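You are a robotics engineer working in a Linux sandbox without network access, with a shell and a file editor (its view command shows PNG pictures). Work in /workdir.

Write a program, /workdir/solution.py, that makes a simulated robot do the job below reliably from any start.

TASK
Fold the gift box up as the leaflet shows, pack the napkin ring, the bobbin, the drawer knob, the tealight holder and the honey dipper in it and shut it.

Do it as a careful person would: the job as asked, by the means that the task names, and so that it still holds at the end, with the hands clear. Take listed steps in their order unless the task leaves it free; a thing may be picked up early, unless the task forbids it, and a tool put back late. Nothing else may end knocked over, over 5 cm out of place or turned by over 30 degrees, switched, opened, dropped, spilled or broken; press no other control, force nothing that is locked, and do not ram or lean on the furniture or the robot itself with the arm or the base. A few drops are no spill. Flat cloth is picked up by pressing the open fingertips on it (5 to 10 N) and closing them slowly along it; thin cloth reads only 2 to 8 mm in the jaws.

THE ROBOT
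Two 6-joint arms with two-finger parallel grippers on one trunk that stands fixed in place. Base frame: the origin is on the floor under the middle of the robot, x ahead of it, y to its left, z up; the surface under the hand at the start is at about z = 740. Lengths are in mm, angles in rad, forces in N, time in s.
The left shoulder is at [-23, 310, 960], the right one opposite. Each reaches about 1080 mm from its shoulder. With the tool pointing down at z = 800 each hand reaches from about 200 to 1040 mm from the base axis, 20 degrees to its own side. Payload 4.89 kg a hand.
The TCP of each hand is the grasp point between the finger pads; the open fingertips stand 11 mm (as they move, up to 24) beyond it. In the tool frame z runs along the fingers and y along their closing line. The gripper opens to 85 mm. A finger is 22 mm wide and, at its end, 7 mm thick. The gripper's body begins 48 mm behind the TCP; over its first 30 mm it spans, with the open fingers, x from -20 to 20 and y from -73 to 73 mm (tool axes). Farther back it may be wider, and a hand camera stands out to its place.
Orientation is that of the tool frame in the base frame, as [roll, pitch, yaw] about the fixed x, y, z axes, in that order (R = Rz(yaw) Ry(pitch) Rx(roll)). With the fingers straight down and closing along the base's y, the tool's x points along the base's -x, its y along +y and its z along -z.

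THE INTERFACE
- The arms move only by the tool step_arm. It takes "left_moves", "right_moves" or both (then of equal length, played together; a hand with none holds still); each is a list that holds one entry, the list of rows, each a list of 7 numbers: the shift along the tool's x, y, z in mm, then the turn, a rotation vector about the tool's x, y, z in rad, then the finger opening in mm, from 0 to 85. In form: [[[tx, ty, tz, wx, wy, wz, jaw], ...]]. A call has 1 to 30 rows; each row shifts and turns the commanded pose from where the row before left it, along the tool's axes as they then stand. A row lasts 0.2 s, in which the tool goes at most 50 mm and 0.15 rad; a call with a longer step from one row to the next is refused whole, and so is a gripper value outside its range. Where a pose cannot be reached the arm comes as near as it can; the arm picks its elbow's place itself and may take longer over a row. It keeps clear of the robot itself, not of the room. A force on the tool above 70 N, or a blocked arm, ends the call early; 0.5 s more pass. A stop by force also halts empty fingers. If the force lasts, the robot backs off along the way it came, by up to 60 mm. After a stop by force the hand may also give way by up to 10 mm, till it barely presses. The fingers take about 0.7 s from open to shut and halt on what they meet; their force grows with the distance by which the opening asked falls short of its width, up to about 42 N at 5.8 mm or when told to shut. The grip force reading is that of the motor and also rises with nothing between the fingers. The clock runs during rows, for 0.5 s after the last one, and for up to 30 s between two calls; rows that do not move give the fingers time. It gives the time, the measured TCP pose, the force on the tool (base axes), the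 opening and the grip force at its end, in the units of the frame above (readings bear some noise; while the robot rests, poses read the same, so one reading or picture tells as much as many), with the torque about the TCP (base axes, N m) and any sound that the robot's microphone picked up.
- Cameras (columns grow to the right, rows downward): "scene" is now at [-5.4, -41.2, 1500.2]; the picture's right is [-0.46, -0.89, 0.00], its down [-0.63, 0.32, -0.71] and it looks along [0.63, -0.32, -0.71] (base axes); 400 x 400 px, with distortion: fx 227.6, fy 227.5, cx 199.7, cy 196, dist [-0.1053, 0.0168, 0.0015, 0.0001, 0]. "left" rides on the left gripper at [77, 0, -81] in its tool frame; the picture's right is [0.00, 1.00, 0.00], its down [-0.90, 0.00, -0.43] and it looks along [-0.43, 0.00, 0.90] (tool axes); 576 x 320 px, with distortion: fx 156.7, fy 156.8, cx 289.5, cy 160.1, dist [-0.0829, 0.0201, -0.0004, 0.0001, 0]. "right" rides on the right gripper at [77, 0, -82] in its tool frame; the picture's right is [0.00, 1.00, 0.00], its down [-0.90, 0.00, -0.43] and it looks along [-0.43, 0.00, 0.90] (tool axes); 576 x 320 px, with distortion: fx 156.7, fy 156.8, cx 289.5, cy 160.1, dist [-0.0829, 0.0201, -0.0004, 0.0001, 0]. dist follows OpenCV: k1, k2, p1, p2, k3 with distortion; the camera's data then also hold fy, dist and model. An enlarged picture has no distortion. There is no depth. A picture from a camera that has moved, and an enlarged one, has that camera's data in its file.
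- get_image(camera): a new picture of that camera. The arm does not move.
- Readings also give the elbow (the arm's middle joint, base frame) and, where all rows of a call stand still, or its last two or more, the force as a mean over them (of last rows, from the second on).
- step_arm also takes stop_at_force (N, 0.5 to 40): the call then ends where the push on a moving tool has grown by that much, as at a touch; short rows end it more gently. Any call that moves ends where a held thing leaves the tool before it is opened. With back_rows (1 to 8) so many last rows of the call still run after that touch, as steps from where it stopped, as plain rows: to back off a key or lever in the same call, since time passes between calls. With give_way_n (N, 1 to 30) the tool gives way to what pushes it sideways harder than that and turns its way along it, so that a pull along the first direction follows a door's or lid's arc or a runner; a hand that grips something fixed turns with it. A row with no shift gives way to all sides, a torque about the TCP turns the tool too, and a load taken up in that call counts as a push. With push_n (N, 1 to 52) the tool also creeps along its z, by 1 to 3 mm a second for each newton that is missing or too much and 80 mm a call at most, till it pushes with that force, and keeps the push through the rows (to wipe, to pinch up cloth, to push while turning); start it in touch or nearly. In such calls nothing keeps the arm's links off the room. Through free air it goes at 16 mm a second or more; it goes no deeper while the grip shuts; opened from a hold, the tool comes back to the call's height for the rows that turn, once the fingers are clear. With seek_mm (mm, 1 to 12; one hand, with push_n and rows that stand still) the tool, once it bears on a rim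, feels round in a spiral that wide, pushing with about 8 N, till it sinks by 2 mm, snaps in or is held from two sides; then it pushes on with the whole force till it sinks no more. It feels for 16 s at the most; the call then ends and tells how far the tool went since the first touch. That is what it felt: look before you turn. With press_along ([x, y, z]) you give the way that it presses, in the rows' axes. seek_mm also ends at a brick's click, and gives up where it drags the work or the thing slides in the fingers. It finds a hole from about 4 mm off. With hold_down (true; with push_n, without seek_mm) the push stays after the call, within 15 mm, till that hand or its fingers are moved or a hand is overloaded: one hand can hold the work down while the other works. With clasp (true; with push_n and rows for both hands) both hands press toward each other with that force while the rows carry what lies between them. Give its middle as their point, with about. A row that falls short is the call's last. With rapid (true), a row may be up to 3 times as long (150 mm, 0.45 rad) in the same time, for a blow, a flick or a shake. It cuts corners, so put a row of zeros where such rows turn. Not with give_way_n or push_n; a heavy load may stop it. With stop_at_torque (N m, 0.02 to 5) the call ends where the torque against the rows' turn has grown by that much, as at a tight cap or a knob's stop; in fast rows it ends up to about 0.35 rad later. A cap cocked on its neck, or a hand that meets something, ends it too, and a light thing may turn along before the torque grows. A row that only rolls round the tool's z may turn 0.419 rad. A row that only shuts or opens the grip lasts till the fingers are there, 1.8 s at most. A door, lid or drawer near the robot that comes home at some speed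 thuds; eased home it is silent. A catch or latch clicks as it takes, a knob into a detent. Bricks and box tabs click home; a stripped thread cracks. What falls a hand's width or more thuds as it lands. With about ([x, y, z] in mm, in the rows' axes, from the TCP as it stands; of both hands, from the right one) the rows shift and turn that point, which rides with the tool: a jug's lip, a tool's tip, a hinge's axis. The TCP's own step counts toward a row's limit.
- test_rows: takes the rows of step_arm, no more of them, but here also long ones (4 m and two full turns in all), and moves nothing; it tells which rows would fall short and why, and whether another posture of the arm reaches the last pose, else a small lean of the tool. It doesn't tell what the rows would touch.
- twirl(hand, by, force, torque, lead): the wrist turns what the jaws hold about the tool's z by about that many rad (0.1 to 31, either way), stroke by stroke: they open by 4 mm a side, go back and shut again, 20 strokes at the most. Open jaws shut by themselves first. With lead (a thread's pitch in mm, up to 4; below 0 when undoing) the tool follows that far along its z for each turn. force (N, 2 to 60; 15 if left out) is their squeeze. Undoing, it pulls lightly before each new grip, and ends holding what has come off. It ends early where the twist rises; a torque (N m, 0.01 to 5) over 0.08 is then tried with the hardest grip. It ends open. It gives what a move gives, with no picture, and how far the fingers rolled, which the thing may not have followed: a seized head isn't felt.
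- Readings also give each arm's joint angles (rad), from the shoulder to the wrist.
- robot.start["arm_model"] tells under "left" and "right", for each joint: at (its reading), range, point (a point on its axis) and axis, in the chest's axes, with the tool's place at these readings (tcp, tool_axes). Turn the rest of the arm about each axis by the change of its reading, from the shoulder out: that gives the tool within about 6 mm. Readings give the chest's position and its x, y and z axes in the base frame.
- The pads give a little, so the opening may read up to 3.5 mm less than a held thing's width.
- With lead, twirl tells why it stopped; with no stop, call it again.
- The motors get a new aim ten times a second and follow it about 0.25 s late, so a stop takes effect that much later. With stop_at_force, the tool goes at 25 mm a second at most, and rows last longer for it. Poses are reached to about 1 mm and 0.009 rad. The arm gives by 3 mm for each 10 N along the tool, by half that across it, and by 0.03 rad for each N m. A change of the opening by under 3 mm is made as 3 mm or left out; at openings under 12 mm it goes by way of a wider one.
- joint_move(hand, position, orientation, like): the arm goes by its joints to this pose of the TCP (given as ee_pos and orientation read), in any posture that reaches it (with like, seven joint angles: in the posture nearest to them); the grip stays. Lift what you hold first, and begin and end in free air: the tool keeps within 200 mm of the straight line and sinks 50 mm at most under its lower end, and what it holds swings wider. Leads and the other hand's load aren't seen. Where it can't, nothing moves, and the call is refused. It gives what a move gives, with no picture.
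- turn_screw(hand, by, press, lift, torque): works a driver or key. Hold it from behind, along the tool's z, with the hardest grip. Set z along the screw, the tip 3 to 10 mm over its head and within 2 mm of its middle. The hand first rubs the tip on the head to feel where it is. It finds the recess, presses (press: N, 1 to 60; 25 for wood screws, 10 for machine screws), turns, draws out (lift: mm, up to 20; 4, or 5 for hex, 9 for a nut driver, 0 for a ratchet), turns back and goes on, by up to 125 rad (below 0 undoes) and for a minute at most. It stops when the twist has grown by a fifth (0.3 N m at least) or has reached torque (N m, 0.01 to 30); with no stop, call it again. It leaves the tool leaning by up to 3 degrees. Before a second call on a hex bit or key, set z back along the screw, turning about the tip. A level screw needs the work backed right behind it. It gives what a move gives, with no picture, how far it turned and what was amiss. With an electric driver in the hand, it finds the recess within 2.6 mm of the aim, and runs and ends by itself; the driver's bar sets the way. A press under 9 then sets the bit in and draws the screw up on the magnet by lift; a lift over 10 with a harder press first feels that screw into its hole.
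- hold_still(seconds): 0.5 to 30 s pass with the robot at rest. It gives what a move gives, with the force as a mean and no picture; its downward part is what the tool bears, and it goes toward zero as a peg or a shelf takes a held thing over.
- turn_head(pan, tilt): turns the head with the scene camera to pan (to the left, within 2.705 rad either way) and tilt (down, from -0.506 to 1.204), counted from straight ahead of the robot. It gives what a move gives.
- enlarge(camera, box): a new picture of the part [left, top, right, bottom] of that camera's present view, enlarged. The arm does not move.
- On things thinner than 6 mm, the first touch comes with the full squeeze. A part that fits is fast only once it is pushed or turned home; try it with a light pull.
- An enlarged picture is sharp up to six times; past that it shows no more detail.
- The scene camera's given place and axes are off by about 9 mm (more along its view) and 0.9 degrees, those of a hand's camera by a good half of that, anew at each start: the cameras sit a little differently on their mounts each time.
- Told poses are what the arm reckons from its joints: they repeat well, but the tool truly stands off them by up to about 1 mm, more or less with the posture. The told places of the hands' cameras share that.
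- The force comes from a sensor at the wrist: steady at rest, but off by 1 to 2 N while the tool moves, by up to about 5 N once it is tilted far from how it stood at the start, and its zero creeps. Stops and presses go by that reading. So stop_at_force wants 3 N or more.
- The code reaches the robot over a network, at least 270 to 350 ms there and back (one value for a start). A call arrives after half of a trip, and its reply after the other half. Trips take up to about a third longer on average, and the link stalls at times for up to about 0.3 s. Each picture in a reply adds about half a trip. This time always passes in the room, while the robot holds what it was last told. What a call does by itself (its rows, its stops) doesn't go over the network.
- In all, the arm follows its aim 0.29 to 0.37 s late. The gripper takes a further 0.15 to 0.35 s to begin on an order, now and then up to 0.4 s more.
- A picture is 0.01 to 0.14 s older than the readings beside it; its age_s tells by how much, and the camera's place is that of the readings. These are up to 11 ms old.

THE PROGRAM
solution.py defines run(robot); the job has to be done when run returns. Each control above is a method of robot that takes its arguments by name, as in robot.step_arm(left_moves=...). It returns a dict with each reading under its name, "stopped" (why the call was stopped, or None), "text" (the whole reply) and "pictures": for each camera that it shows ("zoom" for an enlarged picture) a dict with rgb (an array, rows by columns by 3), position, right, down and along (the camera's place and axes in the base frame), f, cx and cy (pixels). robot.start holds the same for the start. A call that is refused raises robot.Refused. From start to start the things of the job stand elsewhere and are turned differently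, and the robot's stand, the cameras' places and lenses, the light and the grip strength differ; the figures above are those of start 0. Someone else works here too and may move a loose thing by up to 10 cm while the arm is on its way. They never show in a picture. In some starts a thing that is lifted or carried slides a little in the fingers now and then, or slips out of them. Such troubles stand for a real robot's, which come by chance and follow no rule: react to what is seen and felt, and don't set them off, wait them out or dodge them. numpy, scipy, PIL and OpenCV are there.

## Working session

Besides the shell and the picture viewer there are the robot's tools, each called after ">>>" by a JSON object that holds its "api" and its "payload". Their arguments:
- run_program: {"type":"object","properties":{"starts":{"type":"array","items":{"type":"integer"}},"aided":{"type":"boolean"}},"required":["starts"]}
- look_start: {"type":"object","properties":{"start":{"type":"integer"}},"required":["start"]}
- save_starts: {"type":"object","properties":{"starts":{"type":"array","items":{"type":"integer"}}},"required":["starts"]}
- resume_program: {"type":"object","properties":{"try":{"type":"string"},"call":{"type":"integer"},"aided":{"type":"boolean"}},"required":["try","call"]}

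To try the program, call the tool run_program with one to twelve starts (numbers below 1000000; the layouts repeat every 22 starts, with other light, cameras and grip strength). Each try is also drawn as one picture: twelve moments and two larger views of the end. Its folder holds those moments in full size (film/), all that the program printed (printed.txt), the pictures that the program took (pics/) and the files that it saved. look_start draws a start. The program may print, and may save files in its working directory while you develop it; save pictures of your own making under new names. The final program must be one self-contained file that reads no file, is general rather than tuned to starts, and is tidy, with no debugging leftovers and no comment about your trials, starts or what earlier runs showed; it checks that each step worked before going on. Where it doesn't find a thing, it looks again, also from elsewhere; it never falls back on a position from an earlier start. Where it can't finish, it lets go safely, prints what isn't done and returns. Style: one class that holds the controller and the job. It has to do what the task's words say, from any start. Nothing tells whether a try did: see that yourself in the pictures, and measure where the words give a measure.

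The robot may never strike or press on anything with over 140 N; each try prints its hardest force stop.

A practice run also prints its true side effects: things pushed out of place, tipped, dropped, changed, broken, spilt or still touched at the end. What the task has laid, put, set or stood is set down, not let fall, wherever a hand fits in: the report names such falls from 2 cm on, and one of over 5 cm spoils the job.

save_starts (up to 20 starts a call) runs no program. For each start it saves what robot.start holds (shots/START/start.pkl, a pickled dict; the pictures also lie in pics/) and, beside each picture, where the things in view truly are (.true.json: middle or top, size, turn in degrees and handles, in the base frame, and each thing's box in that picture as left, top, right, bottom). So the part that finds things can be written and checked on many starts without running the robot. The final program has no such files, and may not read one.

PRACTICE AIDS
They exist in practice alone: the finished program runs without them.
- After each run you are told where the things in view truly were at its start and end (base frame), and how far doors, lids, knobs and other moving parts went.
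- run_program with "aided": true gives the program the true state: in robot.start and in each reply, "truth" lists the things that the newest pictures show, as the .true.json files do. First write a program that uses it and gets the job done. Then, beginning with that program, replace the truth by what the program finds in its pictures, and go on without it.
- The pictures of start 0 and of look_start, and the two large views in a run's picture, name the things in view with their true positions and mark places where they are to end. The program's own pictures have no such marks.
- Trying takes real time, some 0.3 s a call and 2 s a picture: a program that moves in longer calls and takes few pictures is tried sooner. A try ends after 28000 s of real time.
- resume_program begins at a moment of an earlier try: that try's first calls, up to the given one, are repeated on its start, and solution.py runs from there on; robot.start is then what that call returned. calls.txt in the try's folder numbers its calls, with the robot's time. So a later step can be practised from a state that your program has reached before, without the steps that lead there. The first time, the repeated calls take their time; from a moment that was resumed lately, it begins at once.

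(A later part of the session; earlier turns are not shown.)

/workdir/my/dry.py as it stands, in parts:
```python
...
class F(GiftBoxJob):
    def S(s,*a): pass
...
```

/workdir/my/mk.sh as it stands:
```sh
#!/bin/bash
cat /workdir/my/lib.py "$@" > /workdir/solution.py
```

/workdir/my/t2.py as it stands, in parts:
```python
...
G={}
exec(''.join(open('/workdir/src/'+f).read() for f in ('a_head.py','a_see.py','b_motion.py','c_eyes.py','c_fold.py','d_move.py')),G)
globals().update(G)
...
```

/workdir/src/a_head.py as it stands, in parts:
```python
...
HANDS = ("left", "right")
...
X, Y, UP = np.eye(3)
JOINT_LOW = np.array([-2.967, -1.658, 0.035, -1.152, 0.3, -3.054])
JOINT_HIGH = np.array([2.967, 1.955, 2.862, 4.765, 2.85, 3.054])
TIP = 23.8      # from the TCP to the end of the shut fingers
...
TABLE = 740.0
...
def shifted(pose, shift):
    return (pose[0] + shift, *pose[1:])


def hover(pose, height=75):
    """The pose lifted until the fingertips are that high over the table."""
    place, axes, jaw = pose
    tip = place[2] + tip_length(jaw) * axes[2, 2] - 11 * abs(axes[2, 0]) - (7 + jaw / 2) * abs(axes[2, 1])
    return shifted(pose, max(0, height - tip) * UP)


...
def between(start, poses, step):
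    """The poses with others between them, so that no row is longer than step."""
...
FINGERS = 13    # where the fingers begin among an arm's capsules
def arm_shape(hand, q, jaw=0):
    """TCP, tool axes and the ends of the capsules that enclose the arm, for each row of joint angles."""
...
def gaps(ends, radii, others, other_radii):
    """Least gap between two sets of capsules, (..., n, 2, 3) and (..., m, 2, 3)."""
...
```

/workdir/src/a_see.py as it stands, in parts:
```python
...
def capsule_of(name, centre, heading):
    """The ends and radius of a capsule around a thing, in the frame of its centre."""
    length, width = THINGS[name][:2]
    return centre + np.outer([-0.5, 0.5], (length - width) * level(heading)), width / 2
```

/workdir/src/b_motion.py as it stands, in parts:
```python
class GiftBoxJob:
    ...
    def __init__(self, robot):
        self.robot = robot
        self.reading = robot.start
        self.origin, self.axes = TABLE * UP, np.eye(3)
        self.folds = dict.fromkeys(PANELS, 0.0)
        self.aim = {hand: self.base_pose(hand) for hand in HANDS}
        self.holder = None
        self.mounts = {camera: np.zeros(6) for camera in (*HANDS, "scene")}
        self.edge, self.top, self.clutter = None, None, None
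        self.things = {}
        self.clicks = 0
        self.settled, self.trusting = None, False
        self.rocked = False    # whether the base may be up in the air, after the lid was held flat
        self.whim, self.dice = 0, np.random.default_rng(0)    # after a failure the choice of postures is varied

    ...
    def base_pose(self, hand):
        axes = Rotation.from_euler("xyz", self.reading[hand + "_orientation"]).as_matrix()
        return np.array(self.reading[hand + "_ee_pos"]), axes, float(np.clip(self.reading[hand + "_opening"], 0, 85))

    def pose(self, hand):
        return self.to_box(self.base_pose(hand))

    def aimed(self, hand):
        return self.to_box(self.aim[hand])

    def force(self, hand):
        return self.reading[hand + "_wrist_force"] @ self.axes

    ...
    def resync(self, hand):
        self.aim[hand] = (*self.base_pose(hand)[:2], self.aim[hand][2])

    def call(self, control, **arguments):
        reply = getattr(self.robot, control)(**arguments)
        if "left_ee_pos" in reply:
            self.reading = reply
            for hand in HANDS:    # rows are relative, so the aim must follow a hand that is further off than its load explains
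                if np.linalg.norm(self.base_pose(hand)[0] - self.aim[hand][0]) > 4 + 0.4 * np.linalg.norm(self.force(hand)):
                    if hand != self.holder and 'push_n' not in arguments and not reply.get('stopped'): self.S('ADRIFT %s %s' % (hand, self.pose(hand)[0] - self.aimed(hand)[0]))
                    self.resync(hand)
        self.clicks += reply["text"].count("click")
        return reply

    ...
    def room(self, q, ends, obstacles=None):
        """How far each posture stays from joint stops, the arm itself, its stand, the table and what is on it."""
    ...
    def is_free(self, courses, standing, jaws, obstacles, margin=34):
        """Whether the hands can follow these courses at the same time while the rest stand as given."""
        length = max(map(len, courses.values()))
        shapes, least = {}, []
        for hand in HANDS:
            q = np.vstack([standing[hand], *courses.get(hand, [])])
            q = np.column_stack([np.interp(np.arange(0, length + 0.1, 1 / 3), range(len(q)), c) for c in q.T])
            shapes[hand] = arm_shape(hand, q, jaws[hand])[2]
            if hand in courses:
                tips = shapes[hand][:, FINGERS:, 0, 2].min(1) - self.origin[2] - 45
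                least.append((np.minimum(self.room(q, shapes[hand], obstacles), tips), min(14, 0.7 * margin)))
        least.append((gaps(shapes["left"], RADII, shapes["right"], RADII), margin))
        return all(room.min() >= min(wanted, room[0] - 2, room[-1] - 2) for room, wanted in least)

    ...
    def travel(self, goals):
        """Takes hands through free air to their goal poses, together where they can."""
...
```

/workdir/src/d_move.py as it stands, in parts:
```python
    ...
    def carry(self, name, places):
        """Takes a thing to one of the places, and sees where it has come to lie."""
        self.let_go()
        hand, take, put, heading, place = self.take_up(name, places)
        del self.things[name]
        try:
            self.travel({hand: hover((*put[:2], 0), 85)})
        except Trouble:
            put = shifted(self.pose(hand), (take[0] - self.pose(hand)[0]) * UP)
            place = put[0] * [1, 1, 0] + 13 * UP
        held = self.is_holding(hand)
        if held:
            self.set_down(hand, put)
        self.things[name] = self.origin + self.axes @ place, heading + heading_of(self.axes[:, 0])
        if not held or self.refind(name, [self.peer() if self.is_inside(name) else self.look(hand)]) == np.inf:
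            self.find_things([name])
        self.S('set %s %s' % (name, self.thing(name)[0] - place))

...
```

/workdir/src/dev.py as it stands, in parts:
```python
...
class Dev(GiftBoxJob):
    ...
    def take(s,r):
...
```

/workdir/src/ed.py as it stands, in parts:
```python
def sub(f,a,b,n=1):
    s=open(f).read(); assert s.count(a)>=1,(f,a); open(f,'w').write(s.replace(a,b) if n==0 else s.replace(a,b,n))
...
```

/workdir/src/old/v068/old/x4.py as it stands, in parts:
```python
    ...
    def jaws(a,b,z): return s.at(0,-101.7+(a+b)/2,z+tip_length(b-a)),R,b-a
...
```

```bash
cd /workdir/src; cat c_eyes.py dev.py x27.py mk.sh
```

```text
    # ----- seeing -----

    def look(self, camera):
        """A picture with its camera's place, and the part of it that the arms leave clear."""
        picture = self.call("enlarge", camera=camera, box=FRAMING[camera])["pictures"]["zoom"]
        view = {"camera": camera, "rgb": cv2.GaussianBlur(picture["rgb"].astype(np.float32), (0, 0), 0.7),
                "place": np.array(picture["position"]), "f": picture["f"], "centre": np.array([picture["cx"], picture["cy"]]),
                "axes": np.column_stack([picture[key] for key in ("right", "down", "along")])}
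        solids = []
        for hand in HANDS:
            ends = arm_shape(hand, self.joints(hand), self.aim[hand][2] and self.reading[hand + "_opening"])[2][0]
            first = FINGERS - 2 if hand == camera else 0
            solids += [(pair[:, None] + (radius + 4) * AROUND).reshape(-1, 3) for pair, radius in zip(ends[first:], RADII[first:])]
        view["clear"] = 1 - shadow(view, self.mounts[camera], solids)
        return view

    def view_of(self, target, distance, sight=-UP, wide=None, hands=HANDS):
        """Takes a hand to where its camera sees target, as nearly as can be along sight, and looks."""
        poses = [(target - distance * axes @ SIGHT - axes @ CAMERA, axes, 85) for axes in LOOKING]
        costs = np.array([np.degrees(np.arccos(min(1, pose[1] @ SIGHT @ unit(sight)))) / 5 for pose in poses])
        costs += 0 if wide is None else np.array([4 - 4 * pose[1][:, 1] @ wide for pose in poses])
        found, obstacles = [], self.obstacles()
        for hand in hands:
            q, shapes, room = self.postures(hand, poses, obstacles)
            room = np.minimum(room, shapes[:, FINGERS:, 0, 2].min(1) - self.origin[2] - 50)
            effort = np.abs(q - self.joints(hand)).max(1)
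            found += [(costs[k] + effort[k], hand, k) for k in np.flatnonzero(room > 18)]
        for _, hand, k in sorted(found)[:6]:
            try:
                self.travel({hand: poses[k], OTHER[hand]: self.resting(OTHER[hand])})
                return self.look(hand)
            except Trouble:
                continue
        return None

    def frames(self, folds=None, origin=None, axes=None):
        """The panels' turns and shifts into the base frame."""
        origin, axes = (self.origin, self.axes) if origin is None else (origin, axes)
        return {name: (axes @ rotation, origin + axes @ shift) for name, (rotation, shift) in panel_frames(folds or self.folds).items()}

    def fit_box(self, views, loose=(), calibrate=False):
        """Fits the box's place and loose folds to its outline in the views; keeps them if the outline bears them out."""
        names = [name for name in PANELS if name in loose or abs(self.folds[name]) > 4 or name == "lid" and self.slope() > 10]
        cameras = sorted({view["camera"] for view in views})
        spread = np.r_[40, 40, 8, [8 if name in loose else 2.5 for name in names],
                       np.tile(np.repeat([5, 0.01] if calibrate else [1.3, 0.002], 3), len(cameras))]
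        panels, points, _ = rim_points()

        def state(x):
            x = x * spread
            folds = {**self.folds, **{name: self.folds[name] + change for name, change in zip(names, x[3:])}}
            mounts = {**self.mounts, **{c: self.mounts[c] + change for c, change in zip(cameras, x[3 + len(names):].reshape(-1, 6))}}
            return folds, self.origin + [*x[:2], 0], turn(UP, x[2]) @ self.axes, mounts

        def misses(x):
            *box, mounts = state(x)
            frames = self.frames(*box)
            return np.concatenate([((project(view, mounts[view["camera"]], placed(frames, panels[k], points[k])) - edge) * normals).sum(1)
                                   for view, (k, normals, edge, _) in zip(views, matches)])
        x = np.zeros(len(spread))
        for reach in (14, 8, 4, 3):
            *box, mounts = state(x)
            matches = [match_outline(view, mounts[view["camera"]], self.frames(*box), reach) for view in views]
            miss = misses(x)
            slopes = np.column_stack([(misses(x + step) - miss) / 1e-3 for step in 1e-3 * np.eye(len(x))])
            for _ in range(5):
                weights = 0.3 / (1 + (miss / (0.25 * reach)) ** 2)
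                certainty = slopes.T @ (slopes * weights[:, None]) + np.eye(len(x))
                step = np.linalg.solve(certainty, slopes.T @ (weights * miss) + x)
                x, miss = x - step, miss - slopes @ step
        doubt = spread * np.sqrt(np.diag(np.linalg.inv(certainty)))
        rim = placed(self.frames(*state(x)[:3]), panels, points)
        allowed = [np.maximum(1.3, 1.8 * view["f"] / np.linalg.norm(rim[m[0]] - view["place"], axis=1)) for view, m in zip(views, matches)]
        agreed = [part.sum() for part in np.split(np.abs(miss) < np.concatenate(allowed), np.cumsum([len(m[0]) for m in matches])[:-1])]
        self.note = (list(zip(agreed, [m[3] for m in matches])), doubt[:3], [doubt[3 + names.index(n)] for n in loose])
        if any(count < 0.55 * m[3] - 12 for count, m in zip(agreed, matches)) or sum(agreed) < 50 or (doubt[:3] > [3, 3, 0.8]).any():
            return False
        folds, self.origin, self.axes, mounts = state(x)
        self.folds.update({name: folds[name] for name in loose})
        if calibrate:
            self.mounts = mounts
        return True

    def seek_box(self, views, span):
        """Finds the box afresh in the views, turned by up to span either way."""
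        for step in (4, 2):
            headings = heading_of(self.axes[:, 0]) + np.arange(-span, span + 1, step)
            share, origin, heading = search_box(views, self.mounts, self.folds, self.origin, headings)
            if share < 0.25:
                return False
            self.origin, self.axes, span = origin, turn(UP, heading), 4
        return True

    def corners(self):
        return outline_of("base", panel_frames({})) @ self.axes.T + self.origin

    def shift_from(self, corners):
        return np.linalg.norm(self.corners() - corners, axis=1).max()

    def check_place(self):
        """Makes sure that the hands' cameras show the box where it is thought to be."""
        place, before = (self.origin, self.axes), self.corners()
        there = self.trusting or self.fit_box([self.look(hand) for hand in HANDS]) and self.shift_from(before) < 8
        (self.origin, self.axes), self.trusting = place, False
        if not there:
            raise Astray("the box is not where it was")

    def inspect(self, guesses=(), y=80, first_sight=-UP):
        """Looks at the box, that far along it, for its place and the angles of the panels that are guessed."""
        self.let_go()
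        self.folds.update(guesses)
        sloping = bool(10 < self.slope() < 70)
        y, loose = min(y, 170), {*guesses, *("back wall", "lid") * (sloping or "lid" in guesses)}
        for sight, distance in ((first_sight, 300), (-UP, 400), (Y - 2 * UP, 380), (X - 2 * UP, 440), (-Y - 2 * UP, 380)):
            view = self.view_of(y * Y, distance + max(60 * (not guesses), 80 * sloping), sight, Y)
            if view and self.rocked and self.scan_folds(view, "base")["base"] > 0.5 * self.slope():
                self.press_base()
                continue
            self.rocked &= not view
            for afresh in (False, True) * bool(view):
                self.folds.update(guesses)
                if afresh and not self.seek_box([view], 40):
                    break
                if guesses:
                    self.fit_box([view], loose)
                for name in guesses:
                    self.folds.update(self.scan_folds(view, *["back wall"] * (name == "lid"), name))
                if self.fit_box([view], loose):
                    return
        raise Trouble("the box is not to be seen")

    def scan_folds(self, view, *names):
        """The angles at which panels best cover the card in a picture; an ear over the flat card shows by its darker face."""
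        mount, light, name = self.mounts[view["camera"]], view["rgb"].sum(-1), names[-1]
        card = np.clip((warmth(view["rgb"]) - 0.06) * 30, -1, 1) * view["clear"] * (light > 60)
        flat = [solid for other, solid in zip(PANELS, panel_solids(self.frames())) if other != name and np.ptp(solid[:, 2]) < 12]
        dark = np.clip((0.88 - light / cv2.morphologyEx(light + 1, cv2.MORPH_CLOSE, np.ones((25, 25)))) * 12, -1, 1)
        dark *= view["clear"] * shadow(view, mount, flat) * ("ear" in name)

        def score(folds):
            solids = panel_solids(self.frames({**self.folds, **folds}))
            own = shadow(view, mount, [solids[list(PANELS).index(name)]])
            return (shadow(view, mount, solids) * card).sum() + (own * dark).sum() - 0.5 * abs(folds[name] - self.folds[name])
        angles = range(-72 if "ear" in name else 0, 130, 3) if len(names) == 1 else range(0, 97, 6)
        return max((dict(zip(names, choice)) for choice in itertools.product(angles, repeat=len(names))), key=score)

    def survey(self):
        """Finds the blank, learns from it how the cameras sit, and maps the table."""
        self.origin = 700 * X + TABLE * UP
        for pan in (None, 0.0, 0.7, -0.7):
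            if pan is not None:
                self.travel({hand: self.resting(hand) for hand in HANDS})
                self.call("turn_head", pan=pan, tilt=0.75)
            glances = [self.look(camera) for camera in ("scene", *HANDS)]
            if not self.seek_box(glances, 180):
                continue
            views = []
            for hand, (y, distance, sight, wide) in itertools.product(HANDS, SURVEY):
                views.append(self.view_of(y * Y, distance, np.array(sight), np.array(wide), [hand]))
            views = [view for view in views if view] + [self.look("scene")]
            if self.seek_box(views, 40) and self.fit_box(views, calibrate=True):
                self.map_table(views)
                along = np.cross(UP, self.edge[0])
                for far in (330, 560):    # the table where the lid will lie, and behind it
                    target = (self.workplace() + far * along + 40 * self.edge[0] - self.origin) @ self.axes
                    views += [view for view in [self.view_of(target, 400, wide=along @ self.axes)] if view]
                self.map_table(views)
                return self.find_things(THINGS, views)
        raise Trouble("the blank is not to be seen")

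    def map_table(self, views):
        """Maps the table's front edge, its free top, and how far each place is from other things that stand on it."""
        apart = distance_from(footprint(self.folds, self.origin, self.axes))
        looks = bare_table([overhead(view, self.mounts[view["camera"]], self.origin[2]) for view in views], (apart > 20) & (apart < 150))
        bare = np.nansum(looks, 0) > 0.45 * np.isfinite(looks).sum(0)
        labels = cv2.connectedComponents(cv2.morphologyEx(bare.astype(np.uint8), cv2.MORPH_OPEN, disc(10)) | (apart < 16))[1]
        top = labels == labels[apart == 0][0]
        self.edge = normal, offset = strongest_edge(looks, (apart < 25) | (apart > 400) | (distance_from(top) > 20), np.arange(-80, 80, 0.5))
        depth, along = GRID @ normal[:2] - offset, GRID @ np.cross(UP, normal)[:2]
        beyond = (depth < 8) | (along < np.percentile(along[top & (depth > 30)], 1) + 8)
        free = cv2.morphologyEx((top | beyond).astype(np.uint8), cv2.MORPH_CLOSE, disc(45))
        self.top = (free > 0) & ~beyond
        self.clutter = distance_from(1 - free) - distance_from(free)

    def spot_things(self, names, views, area):
        """The patches of wood in an area that the other things do not account for."""
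        known = [capsule_of(name, *place) for name, place in self.things.items() if name not in names]
        return wooden_things(views, self.mounts, self.frames(), self.origin[2] + 13, area, known)

    def find_things(self, names, views=()):
        """Looks over the table until each of these things is found."""
        views, last = list(views), [self.thing(name)[0][:2] for name in names if name in self.things]
        self.things = {name: place for name, place in self.things.items() if name not in names}
        for x, y in (*last, (100, -330), (0, 0), (220, -330), (0, -450), (0, 330), (250, 0), (-100, -330)):
            views += [view for view in [self.view_of(np.array([x, y, 0]), 360)] if view]
            patches = self.spot_things(names, views, distance_from(self.top) < 20)
            costs = np.array([[unlikeness(name, patch) + np.linalg.norm(patch["centre"] - self.origin) / 1000 for patch in patches] for name in names])
            rows, columns = linear_sum_assignment(costs)
            self.note = costs[rows, columns]; self.S('things %s' % self.note)
            if len(rows) == len(names) and costs[rows, columns].max() < 2.6 + 0.1 * len(views):
                self.things.update({name: (patches[k]["centre"], patches[k]["heading"]) for name, k in zip(names, columns)})
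                return
        raise Trouble("not all the things are to be seen")

    def refind(self, name, views, reach=45):
        """Takes a thing's place from close views; returns how far it was from where it was thought to be."""
        centre, heading = self.things[name]
        patches = self.spot_things([name], views, np.linalg.norm(GRID - centre[:2], axis=-1) < reach + THINGS[name][0] / 2 + 12)
        costs = [unlikeness(name, patch) + np.linalg.norm(patch["centre"] - centre) / reach for patch in patches]
        self.note = costs
        if min(costs, default=9) > 3:
            return np.inf
        patch = patches[np.argmin(costs)]
        self.things[name] = patch["centre"], patch["heading"]
        return np.linalg.norm(capsule_of(name, *self.things[name])[0][:, None] - capsule_of(name, centre, heading)[0], axis=-1).min(1).max()
import builtins, pickle, time, traceback, os
np.set_printoptions(precision=1,suppress=True,linewidth=220,legacy='1.25')
_LOG=open('log.txt','w')
def log(*a): builtins.print(*a,file=_LOG,flush=True)
SHORT={n:''.join(w[0] for w in n.split()).upper() if ' ' in n else n for n in PANELS}
SHORT.update({'lid flap':'flap','right lid wing':'RW','left lid wing':'LW'})
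PIV={'left side':(-96.5,0),'right side':(96.5,0),'back wall':(0,101.7),'front wall':(0,-101.7),'lid':(0,149.6),'lid flap':(0,342.6),'left lid wing':(-92,246.5),'right lid wing':(92,246.5),'wall top':(0,-149.5),'inner wall':(0,-156.2)}
STATE=('origin','axes','folds','aim','holder','mounts','edge','top','clutter','things','clicks','true','settled','rocked')
CHEAT=False; TAB=True
class Dev(GiftBoxJob):
    ncall=0; note=0; nview=0
    def __init__(s,robot):
        s.truth={}; s.true={}; s.tp=None; s.shown={}; super().__init__(robot); s.take(robot.start)
    def take(s,r):
        T={t['name']:t for t in r.get('truth') or []}; s.truth.update(T)
        for t in T.values():
            if 'now' in t: s.true[t['name'][9:]]=t['now']
        if 'gift box' in T:
            g=T['gift box']; F=panel_frames(s.true); P=[(0,0)]; Q=[g['centre'][:2]]
            for n,p in PIV.items():
                if 'gift box '+n in T: R,t=F[n]; P.append((R@[*p,1.5]+t)[:2]); Q.append(T['gift box '+n]['pivot'][:2])
            P=np.array(P,float);Q=np.array(Q,float); a=g['yaw']
            if len(P)>=4:
                p=P-P.mean(0);q=Q-Q.mean(0); a=np.degrees(np.arctan2((p[:,0]*q[:,1]-p[:,1]*q[:,0]).sum(),(p*q).sum()))
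            B=turn(UP,a); s.tp=np.r_[Q.mean(0)-B[:2,:2]@P.mean(0),740],a,g['tilt']
    def call(s,control,**a):
        r=super().call(control,**a); s.take(r); s.ncall+=1
        ex=[l[:300] for l in r['text'].split('\n') if l and not l.startswith(('left_','right_','chest','head','time_s','left joints','right joints'))]
        ex=[l for l in ex if 'the force on the tool changed' not in l or 'heard' in l]
        ex=[l for l in ex if not l.startswith('stops so far')]
        if ex and control in('step_arm','hold_still'): log('   !',r.get('time_s'),*ex)
        return r
    def look(s,camera):
        v=super().look(camera); v['id']=s.ncall
        pickle.dump({'view':{**v,'rgb':v['rgb'].round().astype('u1'),'clear':np.packbits(v['clear'])},'true':dict(s.true),'tp':s.tp,'truth':dict(s.truth),**{k:getattr(s,k) for k in ('origin','axes','folds','mounts','things')}},open('v%03d.pkl'%s.ncall,'wb'))
        return v
    def off(s):
        return 'd%s %.1f'%(((s.tp[0]-s.origin)@s.axes)[:2],wrapped(s.tp[1]-heading_of(s.axes[:,0])))+(' tilt%d'%s.tp[2] if s.tp[2] else '') if s.tp else ''
    def S(s,tag):
        if tag.endswith('!'): s.call('get_image',camera='scene')
        o=['%-8s'%tag,'#%d'%s.ncall,s.reading['time_s']]
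        for h in HANDS:
            if h==s.holder: o+=['hold%.0f'%s.force(h)[2]]
            elif s.pose(h)[0][2]<260: o+=[h[0].upper(),s.pose(h)[0],'F',s.force(h).round().astype(int),'j%.0f'%s.reading[h+'_opening']]
        o+=[s.off(),' '.join('%s=%.0f'%(SHORT[k],v) for k,v in s.true.items() if abs(v-s.shown.get(k,0))>1.5)]
        if s.true.get('wall top',0)+s.true.get('inner wall',0)>130 and TAB:
            R,t=panel_frames(s.true)['inner wall']
            if not s.true.get('right lid wing',0)>20: o+=['tab',(R@[0,-204.9,1.5]+t)[1:]+[101.7,0]]
        s.shown.update({k:v for k,v in s.true.items() if abs(v-s.shown.get(k,0))>1.5})
        log(*o)
    def fit_box(s,views,loose=(),calibrate=False):
        ok=super().fit_box(views,loose,calibrate)
        log('   fit',[v['id'] for v in views],'ok' if ok else 'FAILED',*s.note[:2],s.off(),*['%s %.0f(%.0f)+-%.1f'%(SHORT[n],s.folds[n],s.true.get(n,-999),d) for n,d in zip(loose,s.note[2])],'|',*['%s %.0f(%.0f)'%(SHORT[n],s.folds[n],v) for n,v in s.true.items() if abs(v-s.folds[n])>4 and n not in loose])
        return ok
    def plan(s,*a,**k):
        t=time.process_time(); r=super().plan(*a,**k)
        d='keep'
        if r[2]:
            z=r[2][1][:,2]; d='spot %s az %.0f tilt %.0f'%(contact(r[2])[:2],heading_of(-z)%360,np.degrees(np.arccos(-z[2])))
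        log('plan',r[0],r[1],d,'room %.0f'%s.note,'cpu %.1f'%(time.process_time()-t)); return r
    def find_things(s,names,views=()):
        super().find_things(names,views); log('   found',*[(n[:6],(s.things[n][0]-s.truth[n]['centre'])[:2]) for n in names if n in s.truth])
    def inspect(s,guesses=(),*a):
        super().inspect(guesses,*a)
        bad={n:v for n,v in s.true.items() if abs(v-s.folds[n])>10 and n in guesses}
        if bad: log('   WRONG',{n:(round(s.folds[n]),v) for n,v in bad.items()})
    def mark(s,label):
        log('== %s  #%d t=%.0f cpu=%.0f'%(label,s.ncall,s.reading['time_s'],time.process_time()))
        pickle.dump({k:getattr(s,k) for k in STATE}|{'top':None if s.top is None else np.packbits(s.top),'clutter':None if s.top is None else s.clutter.clip(-300,300).astype('i2')},open('s%03d.pkl'%s.ncall,'wb'))
    def restore(s,blob):
        import base64,zlib
        s.__dict__.update(pickle.loads(zlib.decompress(base64.b64decode(blob)))); s.shown=dict(s.true)
        if s.top is not None: s.top=np.unpackbits(s.top)[:s.clutter.size].reshape(s.clutter.shape)>0; s.clutter=s.clutter.astype('f4')
def print(*a): log('PRINT',*a); builtins.print(*a)
def run(robot):
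    extra='left_ee_pos' not in robot.start
    if extra: robot.start=robot.hold_still(seconds=0.5)
    s=Dev(robot)
    global FROM
    if FROM: _,n,FROM,blob=min(BLOBS,key=lambda b:abs(b[0]-robot.start['time_s'])); s.restore(blob); s.ncall=n+extra
    if FROM and s.settled is None: s.settled=s.corners()
    def marked(label,f):
        def g(): s.mark(label); return f()
        return g
    all_=[(d.replace('fold the ','').replace('pack the ','').replace(' the lid','').replace('find the blank and the things','survey'),f,p) for d,f,p in s.steps()]
    L=[a[0] for a in all_]; alias={'front':'front wall'}
    part=[(l,marked(l,f),p) for l,f,p in all_[L.index(alias.get(FROM,FROM)) if FROM else 0:L.index(alias.get(UNTIL,UNTIL))+1 if UNTIL else None]]
    s.steps=lambda: list(part)
    try:
        s.run(); s.mark('end'); s.call('get_image',camera='scene'); s.shown={}; s.S('final')
    except BaseException: log(traceback.format_exc())
#!/bin/bash
cd /workdir/src; cat a_head.py a_see.py b_motion.py $(ls c_*.py d_*.py e_*.py 2>/dev/null) dev.py "$@" > /workdir/solution.py; python3 -m py_compile /workdir/solution.py
```

```bash
cd /workdir/src; cat a_see.py; cat ../my/lg.sh ../my/sum.sh ed.py; ls ../runs | tail -30
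```

```text
AROUND = unit([p for p in itertools.product((-1, 0, 1), repeat=3) if any(p)])


def camera_pose(view, mount):
    return view["place"] + view["axes"] @ mount[:3], view["axes"] @ Rotation.from_rotvec(mount[3:]).as_matrix()


def project(view, mount, points):
    """Columns and rows at which points show in a picture."""
    place, axes = camera_pose(view, mount)
    local = (points - place) @ axes
    return view["f"] * local[..., :2] / np.maximum(local[..., 2:], 5) + view["centre"]


def sample(image, pixels, border=0):
    pixels = np.clip(pixels, -1e4, 1e4).astype(np.float32)
    return cv2.remap(image, pixels[..., 0], pixels[..., 1], cv2.INTER_LINEAR, borderValue=border)


def shadow(view, mount, solids, scale=1):
    """The part of a picture that convex solids, given by their corners, cover."""
    place, axes = camera_pose(view, mount)
    mask = np.zeros(np.multiply(view["rgb"].shape[:2], scale), np.uint8)
    for corners in solids:
        corners = corners[(corners - place) @ axes[:, 2] > 12]
        if len(corners) > 2:
            pixels = (project(view, mount, corners) + 0.5) * scale - 0.5
            cv2.fillConvexPoly(mask, cv2.convexHull(np.round(8 * pixels).astype(np.int32)), 1, shift=3)
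    return mask


def warmth(rgb):
    """How far toward the brown of card and wood each pixel's colour lies; the table and the floor are at or below 0."""
    return (rgb[..., 0] - rgb[..., 2]) / (rgb.sum(-1) + 30)


def panel_solids(frames):
    return [np.vstack([outline_of(name, frames, z) for z in (0, CARD)]) for name in PANELS]


@functools.cache
def rim_points():
    """Points along the edges of both faces of each panel: its index, the point, and a point just further on."""
    rows = []
    for index, (*_, outline) in enumerate(PANELS.values()):
        for (a, b), z in itertools.product(zip(np.array(outline), np.roll(outline, 1, 0)), (0, CARD)):
            count = int(np.linalg.norm(b - a) / 4)
            for k in (np.arange(count) + 0.5) / max(count, 1):
                rows.append([index, *(a + k * (b - a)), z, *(a + k * (b - a) + unit(b - a)), z])
    rows = np.array(rows)
    return rows[:, 0].astype(int), rows[:, 1:4], rows[:, 4:]


def placed(frames, panels, points):
    rotations, shifts = (np.array([frames[name][k] for name in PANELS])[panels] for k in (0, 1))
    return np.einsum("nij,nj->ni", rotations, points) + shifts


def match_outline(view, mount, frames, reach):
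    """Pairs points on the box's outline with the card's edge, sought up to reach pixels off.

    Returns their indices among the rim points, outward normals and edge pixels, and how many points were sought.
    """
    panels, points, further = rim_points()
    pixels = project(view, mount, placed(frames, panels, points))
    along = project(view, mount, placed(frames, panels, further)) - pixels
    normals = unit(along[:, ::-1] * [1, -1] + 1e-9)
    cover = shadow(view, mount, panel_solids(frames), 3)

    def covered(offsets):
        return sample(cover, 3 * (pixels[:, None] + normals[:, None] * np.reshape(offsets, (-1, 1))) + 1, 1) > 0
    normals[covered([1.5])[:, 0]] *= -1
    keep = ~covered([0.6, 1.5, 3, 5]).any(1) & covered([-0.8, -1.5]).all(1) & (np.linalg.norm(along, axis=1) > 0.15)
    keep &= sample(view["clear"], pixels[:, None] + normals[:, None] * np.c_[[-3, 0, 3]]).all(1)
    index, pixels, normals = np.flatnonzero(keep), pixels[keep], normals[keep]
    if not len(index):
        return index, normals, pixels, 0
    steps = np.arange(-reach - 2, reach + 2.1, 0.5)
    lines = pixels[:, None] + normals[:, None] * steps[:, None]
    colours, clear = sample(view["rgb"], lines), sample(view["clear"], lines)
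    brown, warm = colours[..., 0] - colours[..., 2], warmth(colours)
    fall = brown[:, 2:-6] - brown[:, 6:-2]
    valid = (warm[:, :-8] - warm[:, 8:] > 0.07) & (warm[:, :-8] > 0.08) & (warm[:, 8:] < 0.09) & (clear[:, :-8] & clear[:, 8:] > 0)
    steps = steps[4:-4]
    peak = np.where(valid, fall * (1.3 - np.abs(steps) / reach), 0).argmax(1)
    near = np.abs(np.arange(len(steps)) - peak[:, None]) <= 4
    weights = np.maximum(fall - 0.5 * (fall * near).max(1, keepdims=True), 0) * near
    found = valid.any(1) & (weights.sum(1) > 0)
    offsets = (weights[found] @ steps) / weights[found].sum(1)
    return index[found], normals[found], pixels[found] + normals[found] * offsets[:, None], len(index)


CELL = 4.0
GRID = np.stack(np.meshgrid(np.arange(0, 1500, CELL), np.arange(-1100, 1100, CELL), indexing="ij"), -1)


def cell_of(points):
    """Column and row of level places on maps of the table."""
    return (np.asarray(points)[..., 1::-1] - GRID[0, 0, ::-1]) / CELL


def overhead(view, mount, height):
    """A picture laid onto the level plane at that height: its colours, and where the robot is not in the way."""
    points = np.dstack([GRID, np.full(GRID.shape[:2], height)])
    pixels = project(view, mount, points)
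    colours = sample(view["rgb"], pixels)
    steep = np.linalg.norm(GRID - view["place"][:2], axis=-1) < 2.2 * (view["place"][2] - height)
    return colours, (sample(view["clear"], pixels) > 0) & (colours.sum(-1) > 110) & steep


def footprint(folds, origin, axes, eye=None):
    """The cells of the table that the box covers, from above or as seen from eye."""
    mask = np.zeros(GRID.shape[:2], np.uint8)
    for corners in panel_solids(panel_frames(folds)):
        corners = corners @ axes.T + origin
        if eye is not None:
            corners = eye + (corners - eye) * (eye[2] - origin[2]) / np.maximum(eye[2] - corners[:, 2:], 50)
        cv2.fillConvexPoly(mask, cv2.convexHull(np.round(cell_of(corners)).astype(np.int32)), 1)
    return mask


def disc(radius):
    return cv2.getStructuringElement(cv2.MORPH_ELLIPSE, (2 * int(radius / CELL) + 1,) * 2)


def distance_from(mask):
    return CELL * cv2.distanceTransform((mask == 0).astype(np.uint8), cv2.DIST_L2, 5)


def search_box(views, mounts, folds, origin, headings):
    """Where the box, thought to be near origin, fits the pictures best: the share that agrees, origin and heading."""
    votes = []
    for view in views:
        colours, seen = overhead(view, mounts[view["camera"]], origin[2])
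        votes.append(np.pad(np.clip((warmth(colours) - 0.07) * 25, -1, 1) * seen, 120))
    column, row = np.round(cell_of(origin)).astype(int)
    best = (-np.inf,)
    for heading in headings:
        scores, total = 0, 0
        for view, vote in zip(views, votes):
            shape = np.pad(footprint(folds, origin, turn(UP, heading), view["place"]), 120)[row:row + 241, column:column + 241]
            stencil = np.where(shape, 1.0, -1.0 * (distance_from(shape) < 40)).astype(np.float32)
            scores, total = scores + cv2.matchTemplate(vote, stencil, cv2.TM_CCORR), total + np.abs(stencil).sum()
        best = max(best, (scores.max() / total, heading, *np.unravel_index(scores.argmax(), scores.shape)))
    return best[0], np.r_[GRID[best[2:]], origin[2]], best[1]


def bare_table(maps, near):
    """For each map how much each cell looks like the table's top, from 0 to 1, its colour taken around near."""
    looks = []
    for colours, seen in maps:
        weight = cv2.GaussianBlur(seen.astype(np.float32), (0, 0), 1.2)
        tint = cv2.GaussianBlur(warmth(colours) * seen, (0, 0), 1.2) / np.maximum(weight, 0.01)
        around = tint[near & seen & (tint < 0.06)]
        if len(around) > 300:
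            looks.append(np.where(weight > 0.9, np.clip(1 - (tint - np.percentile(around, 30)) / 0.04, 0, 1), np.nan))
    return np.array(looks)


def strongest_edge(looks, skip, headings):
    """The straight line along which the table most clearly begins: its inward normal and offset."""
    slopes = np.stack(np.gradient(looks, axis=(1, 2)), -1)
    slopes = np.nansum(slopes, 0) / np.maximum(np.isfinite(slopes).sum(0), 1)
    strong = (np.linalg.norm(slopes, axis=-1) > 0.06) & ~skip
    best = (0,)
    for heading in headings:
        normal = np.array([cos(heading), sin(heading)])
        votes = np.bincount(np.round(GRID[strong] @ normal / 2 + 1000).astype(int), slopes[strong] @ normal)
        votes = np.convolve(votes, [1, 2, 3, 4, 3, 2, 1], "same")
        best = max(best, (votes.max(), heading, 2.0 * (votes.argmax() - 1000)))
    return np.array([cos(best[1]), sin(best[1]), 0]), best[2]


def smoothed(values, weights, sigma):
    weights = weights.astype(np.float32)
    return cv2.GaussianBlur(values * weights, (0, 0), sigma) / np.maximum(cv2.GaussianBlur(weights, (0, 0), sigma), 1e-4)


def outlined(view, floor):
    """The pixels within sharp outlines on the box's floor, where the walls' shade makes colour a poor guide."""
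    slope = np.hypot(*np.gradient(cv2.GaussianBlur(np.log(view["rgb"] + 15), (0, 0), 1), axis=(0, 1))).max(-1)
    edges = cv2.morphologyEx((slope > 0.04) * floor, cv2.MORPH_CLOSE, np.ones((3, 3)))
    filled = cv2.drawContours(0 * edges, cv2.findContours(edges, cv2.RETR_EXTERNAL, cv2.CHAIN_APPROX_NONE)[0], -1, 1, -1)
    return cv2.erode(filled, np.ones((5, 5))) > 0


def wood_in(view, mount, frames):
    """The pixels of a picture that show wood rather than the table or the card, and those where wood could show."""
    tint, light, solids = warmth(view["rgb"]), view["rgb"].sum(-1), panel_solids(frames)
    card, raised = shadow(view, mount, solids), [solid for solid in solids if np.ptp(solid[:, 2]) > 15]
    clear = (view["clear"] > 0) & (cv2.dilate(shadow(view, mount, raised), np.ones((7, 7))) == 0)
    inner = (cv2.erode(card, np.ones((7, 7))) > 0) & clear & (light > 110)
    bare = cv2.dilate(card, np.ones((7, 7))) == 0
    wood = tint > np.percentile(tint[(view["clear"] > 0) & (light > 110)], 10) + 0.09
    if raised:
        floor = shadow(view, mount, [solids[0].mean(0) + 0.91 * (solids[0] - solids[0].mean(0))]) * clear
        wood = wood & bare | outlined(view, floor)
    elif inner.sum() > 200:
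        plain = inner & (np.abs(tint - np.median(tint[inner])) < 0.025)
        for _ in range(2):
            usual = smoothed(light, plain, 14)
            plain &= light < 1.12 * usual
        wood &= bare | (tint > np.median(tint[inner]) + 0.04) | (light > 1.17 * usual) | (light < 0.45 * usual)
    return wood.astype(np.uint8), clear.astype(np.uint8)


def wooden_things(views, mounts, frames, height, area, known):
    """What shows as wood at that height in an area of the table, apart from known capsules: place, size and colour of each."""
    corner, size = GRID[area].min(0) - 40, np.ptp(GRID[area], axis=0) + 80
    grid = corner + np.stack(np.meshgrid(np.arange(0, size[0], 1.5), np.arange(0, size[1], 1.5), indexing="ij"), -1)
    points = np.dstack([grid, np.full(grid.shape[:2], height)])
    votes, seen, colours = 0, 0, 0
    for view in views:
        mount = mounts[view["camera"]]
        pixels, sight = project(view, mount, points), points - view["place"]
        wood, clear = wood_in(view, mount, frames)
        weight = sample(clear, pixels) * unit(sight)[..., 2] ** 2 / np.linalg.norm(sight, axis=-1)
        wood = cv2.morphologyEx(wood, cv2.MORPH_CLOSE, np.ones((3, 3)))
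        votes, seen = votes + weight * sample(wood.astype(np.float32), pixels), seen + weight
        colours = colours + weight[..., None] * sample(view["rgb"], pixels)
    mask, allowed = (votes > 0.6 * seen).astype(np.uint8), sample(area.astype(np.uint8), cell_of(grid))
    for ends, radius in known:
        cv2.line(mask, *np.round((ends[:, :2] - corner) / 1.5).astype(int)[:, ::-1].tolist(), 0, int(2 * (radius + 5) / 1.5))
    cut = cv2.dilate((seen == 0).astype(np.uint8), np.ones((5, 5)))
    mask = cv2.morphologyEx(mask, cv2.MORPH_OPEN, cv2.getStructuringElement(cv2.MORPH_ELLIPSE, (3, 3)))
    patches = []
    for contour in cv2.findContours(mask, cv2.RETR_EXTERNAL, cv2.CHAIN_APPROX_NONE)[0]:
        rows, columns = contour[:, 0, 1], contour[:, 0, 0]
        centre, sides, angle = cv2.minAreaRect(grid[rows, columns].astype(np.float32))
        if 24 < max(sides) < 150 and 12 < min(sides) < 75 and allowed[rows, columns].mean() > 0.8 and cut[rows, columns].mean() < 0.1:
            inside = cv2.drawContours(np.zeros_like(mask), [contour], -1, 1, -1) > 0
            patches.append({"centre": np.r_[centre, height], "length": max(sides) + 1.5, "width": min(sides) + 1.5,
                            "heading": angle + 90 * (sides[1] > sides[0]), "colour": np.median(colours[inside] / seen[inside, None], 0)})
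    return patches


def unlikeness(name, patch):
    """How much a patch differs from a thing in size and colour; under 1 is a good likeness."""
    length, width, light, tint = THINGS[name]
    return np.linalg.norm([(patch["length"] - length - 7) / 16, (patch["width"] - width - 2) / 12,
                           np.log(patch["colour"].sum() / light) / 0.5, (warmth(patch["colour"]) - tint) / 0.12])


def capsule_of(name, centre, heading):
    """The ends and radius of a capsule around a thing, in the frame of its centre."""
    length, width = THINGS[name][:2]
    return centre + np.outer([-0.5, 0.5], (length - width) * level(heading)), width / 2
#!/bin/bash
# lg.sh run from [to]: short log
sed -n "/^== $2/,/^== ${3:-NEVER}/p" /workdir/runs/$1/log.txt | sed -E 's/stops so far: [0-9]+, the hardest at [0-9]+ N//; s/ \(the readings are from.*//; s/ \[[0-9. ]+\] d\[/ d[/; s/  +/ /g; s/\[ /[/g' | grep -vE '^ *[~^]*$|^ ! [0-9.]+ *$' | grep -vE "${X:-NEVER}" | cut -c1-${W:-170}
#!/bin/bash
# sum.sh runprefix: digest of each try
for d in /workdir/runs/$1*; do echo "## $(basename $d)"; grep -E '^== |PRINT|WRONG|NOT YET|Traceback|Error|passed its|heard|^final|^stopped|FAILED|left the tool' $d/log.txt | sed -E 's/stops so far: [0-9]+, the hardest at [0-9]+ N//; s/ \(the readings are from.*//; s/; the commanded.*//; s/  +/ /g; s/^== ([a-z ]+) #([0-9]+) t=.*/=\1#\2/' | python3 -c "
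import sys
last=None
for l in sys.stdin:
    l=l.rstrip()
    if l.startswith('='): last=l; continue
    if 'click, click' in l or 'fit [' in l and 'FAILED' in l and '$F'=='' : continue
    print((last or '   ')+' '+l[:${W:-170}]); last=None
"; done
def sub(f,a,b,n=1):
    s=open(f).read(); assert s.count(a)>=1,(f,a); open(f,'w').write(s.replace(a,b) if n==0 else s.replace(a,b,n))
def between(f,a,b,new):
    s=open(f).read(); i=s.index(a); j=s.index(b,i) if b else len(s); open(f,'w').write(s[:i]+new+s[j:])
074_start1
074_start10
074_start12
074_start2
074_start4
074_start8
075_start1
076_start1
077_start0
077_start10
077_start12
077_start3
077_start4
077_start8
078_start0
078_start1
078_start10
078_start12
078_start4
078_start8
079_start24
079_start25
079_start27
079_start28
079_start29
079_start31
079_start33
079_start35
079_start36
079_start37
```

```bash
cd /workdir/src; mkdir -p old/v079; cp *.py old/v079/; python3 - <<'E'
from ed import *
sub('a_head.py','JOINT_HIGH = np.array([2.967, 1.955, 2.862,','JOINT_HIGH = np.array([2.967, 1.955, 2.77,')
sub('b_motion.py','''        self.holder = None
        self.mounts''','''        self.holder, self.loads = None, {}    # the hand that presses the box down; capsules, in tool axes, around what hands carry
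        self.mounts''')
between('b_motion.py','''            for hand in HANDS:    # rows are relative''','''        self.clicks +=''','''            for hand in HANDS:    # rows are relative, so the aim must follow a hand that is off its course without a load
                if np.linalg.norm(self.base_pose(hand)[0] - self.aim[hand][0]) > 6 > np.linalg.norm(self.force(hand)):
                    if hand != self.holder and 'push_n' not in arguments and not reply.get('stopped'): self.S('ADRIFT %s %s' % (hand, self.pose(hand)[0] - self.aimed(hand)[0]))
                    self.resync(hand)
''')
between('b_motion.py','''            shapes[hand] = arm_shape(hand, q, jaws[hand])[2]
''','''        least.append((gaps(shapes["left"]''','''            tcp, axes, shapes[hand] = arm_shape(hand, q, jaws[hand])
            if hand in courses:
                rooms = [self.room(q, shapes[hand], obstacles), shapes[hand][:, FINGERS:, 0, 2].min(1) - TABLE - 45]
                if hand in self.loads:
                    ends, radius = self.loads[hand]
                    ends = tcp[:, None] + ends @ axes.transpose(0, 2, 1)
                    rooms += [ends[..., 2].min(1) - radius - TABLE - 45, gaps(ends[:, None], np.array([radius + 6]), *obstacles)]
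                least.append((np.min(rooms, 0), min(14, 0.7 * margin)))
''')
sub('d_move.py','''        del self.things[name]
        try:
            self.travel({hand: hover((*put[:2], 0), 85)})
        except Trouble:
            put = shifted(self.pose(hand), (take[0] - self.pose(hand)[0]) * UP)
            place = put[0] * [1, 1, 0] + 13 * UP
        held''','''        ends, radius = capsule_of(name, place, heading)
        self.loads[hand] = (ends - put[0]) @ put[1], radius
        del self.things[name]
        try:
            self.travel({hand: hover((*put[:2], 0), 85)})
        except Trouble:
            put = shifted(self.pose(hand), (take[0] - self.pose(hand)[0]) * UP)
            place = put[0] * [1, 1, 0] + 13 * UP
        finally:
            del self.loads[hand]
        held''')
E
cat ../my/t23.py; cat ../my/dry.py; cat mock.py
```

```text
from t2 import *
s=state('079_start24',256); s.whim=0; s.dice=np.random.default_rng(0)
d=pickle.load(open('/workdir/runs/079_start24/v260.pkl','rb')); s.things=d['things']; name='honey dipper'
def setp(h,p):
    s.aim[h]=s.to_base(p); s.reading.update({h+'_ee_pos':s.aim[h][0],h+'_orientation':Rotation.from_matrix(s.aim[h][1]).as_euler('xyz'),h+'_opening':p[2]})
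s.carry=lambda n,pl: globals().update(P=s.plan_carry(n,pl()))
s.pack(name); setp(P[0],hover(P[1],85)); setp('right',s.resting('right')); s.pack(name)
hand,take,put,*_=P
print(hand,take[0],take[1][:,2],take[1][:,0],'put',put[0],put[1][:,2],put[1][:,0])
ends,r=capsule_of(name,*s.thing(name)); local=(ends-take[0])@take[1]
setp(hand,hover((*take[:2],0),85)); del s.things[name]
def play(paths,**k):
    for h,path in paths.items():
        for p in path:
            q,sh,room=s.postures(h,[p],s.obstacles()); e=local@p[1].T+p[0]
            print(h,p[0].round(),'tilt %.0f'%np.degrees(np.arccos(-p[1][2,2])),'room %.0f'%room[0],'dipper',e.round().tolist(),np.round(q[0],2).tolist())
        setp(h,path[-1])
s.play=play
s.travel({hand:hover((*put[:2],0),85)})
"""Dry run of the whole fold on a kinematic stand-in."""
import os,sys,time,builtins,traceback; os.chdir('/tmp')
exec(''.join(open('/workdir/src/%s.py'%f).read() for f in ('a_head','a_see','b_motion','c_eyes','c_fold','d_move','e_job')))
exec(open('/workdir/src/mock.py').read())
class M(Mock):
    def hold_still(s,seconds): s.t+=seconds; return s.rep()
    def step_arm(s,left_moves=None,right_moves=None,**k):
        n=len((left_moves or right_moves)[0]); t=s.t
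        for i in range(n):
            r=Mock.step_arm(s,left_moves and [left_moves[0][i:i+1]],right_moves and [right_moves[0][i:i+1]],**k)
            sh=[arm_shape(h,joints_for(h,[s.p[h]]),s.p[h][2])[2] for h in HANDS]
            s.worst=min(s.worst,gaps(sh[0],RADII,sh[1],RADII)[0])
            if r['stopped']: break
        s.t=t+.2*n+.9; return r
class F(GiftBoxJob):
    def S(s,*a): pass
    def look(s,c): return {'camera':c}
    def fit_box(s,*a,**k): return True
    def scan_folds(s,v,*N): return {n:s.folds[n] for n in N}
    def prise(s,hand,crease,width,axes,push):
        at=functools.partial(beside,crease,axes); s.stroke(hand,(30,at(width+7,12),at(width+4,1))); return crease
    def roll_inner_wall(s,*a):
        st=s.stroke
        def stroke(*a,**k):
            if len(a[1])==3 and a[1][0]==1.5: s.clicks+=2
            return st(*a,**k)
        s.stroke=stroke
        try: return super().roll_inner_wall(*a)
        finally: del s.stroke
def feas(h0,off,x,y,yaw,steps=None):
    s=F(M()); E=turn(UP,h0); s.edge=(E[:,0],off); s.origin=E@[off+x,y,740]; s.axes=turn(UP,h0+yaw)
    G=GRID@E[:2,:2]-[off,0]; m=(G[...,0]>400)&(G[...,1]>-330)&(G[...,1]<110); s.clutter=distance_from(m)-distance_from(~m)
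    S=[(k,lambda n=n:s.fold_panel(n,176,0),{n:95}) for k,n in (('RS','right side'),('LS','left side'))]
    S+=[(k,lambda n=n:s.fold_ear(n,FOLDS[n][0]),{n:80}) for k,n in (('RF','right front ear'),('LF','left front ear'),('RB','right back ear'),('LB','left back ear'))]
    S+=[('FW',s.fold_front_wall,{'front wall':90,'wall top':90,'inner wall':90})]
    S+=[('UP',lambda:s.raise_lid(94,3),{'back wall':34})]
    S+=[(k,lambda n=n,t=t:s.fold_panel(n,t,0),{n:a}) for k,n,t,a in (('RW','right lid wing',180,95),('FL','lid flap',135,63),('LW','left lid wing',180,95))]
    S+=[('LO',lambda:0,{'back wall':18}),('UP2',lambda:s.raise_lid(94,3),{'back wall':34}),('SH',s.shut_lid,{}),('END',lambda:(s.release(),s.travel({h:s.resting(h) for h in HANDS})),{})]
    o=[]; s.inspect()
    for k,f,u in S:
        if steps is None or k in steps:
            s.robot.worst=99; s.note=0; t=time.process_time()
            try: f(); o.append('%s%2.0f/%2.0f'%(k,s.note,s.robot.worst)+('(%.0fs)'%(time.process_time()-t) if time.process_time()-t>4 else ''))
            except (Trouble,AssertionError) as e:
                if os.environ.get("E"): traceback.print_exc()
                o.append('%s%2.0f[%s]'%(k,s.note,str(e)[:int(os.environ.get("E",22))])); s.holder=None
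                for h in HANDS: s.robot.p[h]=list(s.to_base(s.resting(h)))
                s.reading=s.robot.rep(); s.aim={h:s.base_pose(h) for h in HANDS}
        s.folds.update(u)
    return ' '.join(o)
if __name__=='__main__':
    for a in eval(sys.argv[1]):
        t=time.time(); print(a,feas(*a),'%.0fs'%(time.time()-t),flush=True)
class Mock:
    """Kinematic stand-in for the robot."""
    class Refused(Exception): pass
    def __init__(s,poses=None):
        D=tool_axes(-UP,y=Y)
        s.p=poses or {'left':[np.array([470.,0,1010]),D,85.],'right':[np.array([534.,-582,1018]),D,85.]}
        s.t=0; s.F={h:np.zeros(3) for h in HANDS}; s.start=s.rep(); s.calls=0; s.worst=99
    def rep(s,stopped=None):
        r=dict(time_s=round(s.t,1),stopped=stopped,text='',pictures={},truth=[])
        for h in HANDS:
            r[h+'_ee_pos']=list(s.p[h][0]); r[h+'_orientation']=list(Rotation.from_matrix(s.p[h][1]).as_euler('xyz')); r[h+'_opening']=s.p[h][2]; r[h+'_wrist_force']=list(s.F[h]); r[h+'_finger_force']=0
        return r
    def step_arm(s,left_moves=None,right_moves=None,rapid=False,push_n=None,stop_at_force=None,**k):
        s.calls+=1; n=0
        for h,m in(('left',left_moves),('right',right_moves)):
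            if not m: continue
            n=len(m[0]); assert 1<=n<=30
            s.F[h]=UP*(push_n or 0)
            for r in m[0]:
                assert np.linalg.norm(r[:3])<=(150 if rapid else 50) and np.linalg.norm(r[3:6])<=(.45 if rapid else .15),(r,rapid)
                assert 0<=r[6]<=85
                p,R,_=s.p[h]; s.p[h]=[p+R@r[:3],R@Rotation.from_rotvec(r[3:6]).as_matrix(),r[6]]
                q=joints_for(h,[s.p[h]])[0]
                assert np.all(q>JOINT_LOW)&np.all(q<JOINT_HIGH),(h,q,s.p[h][0])
                if stop_at_force and s.p[h][0][2]<740+TIP: s.t+=2; return s.rep('the force on the tool changed')
        s.t+=n*.2+.9; return s.rep()
    def get_image(s,camera): s.t+=.4; return s.rep()
    enlarge=None
```

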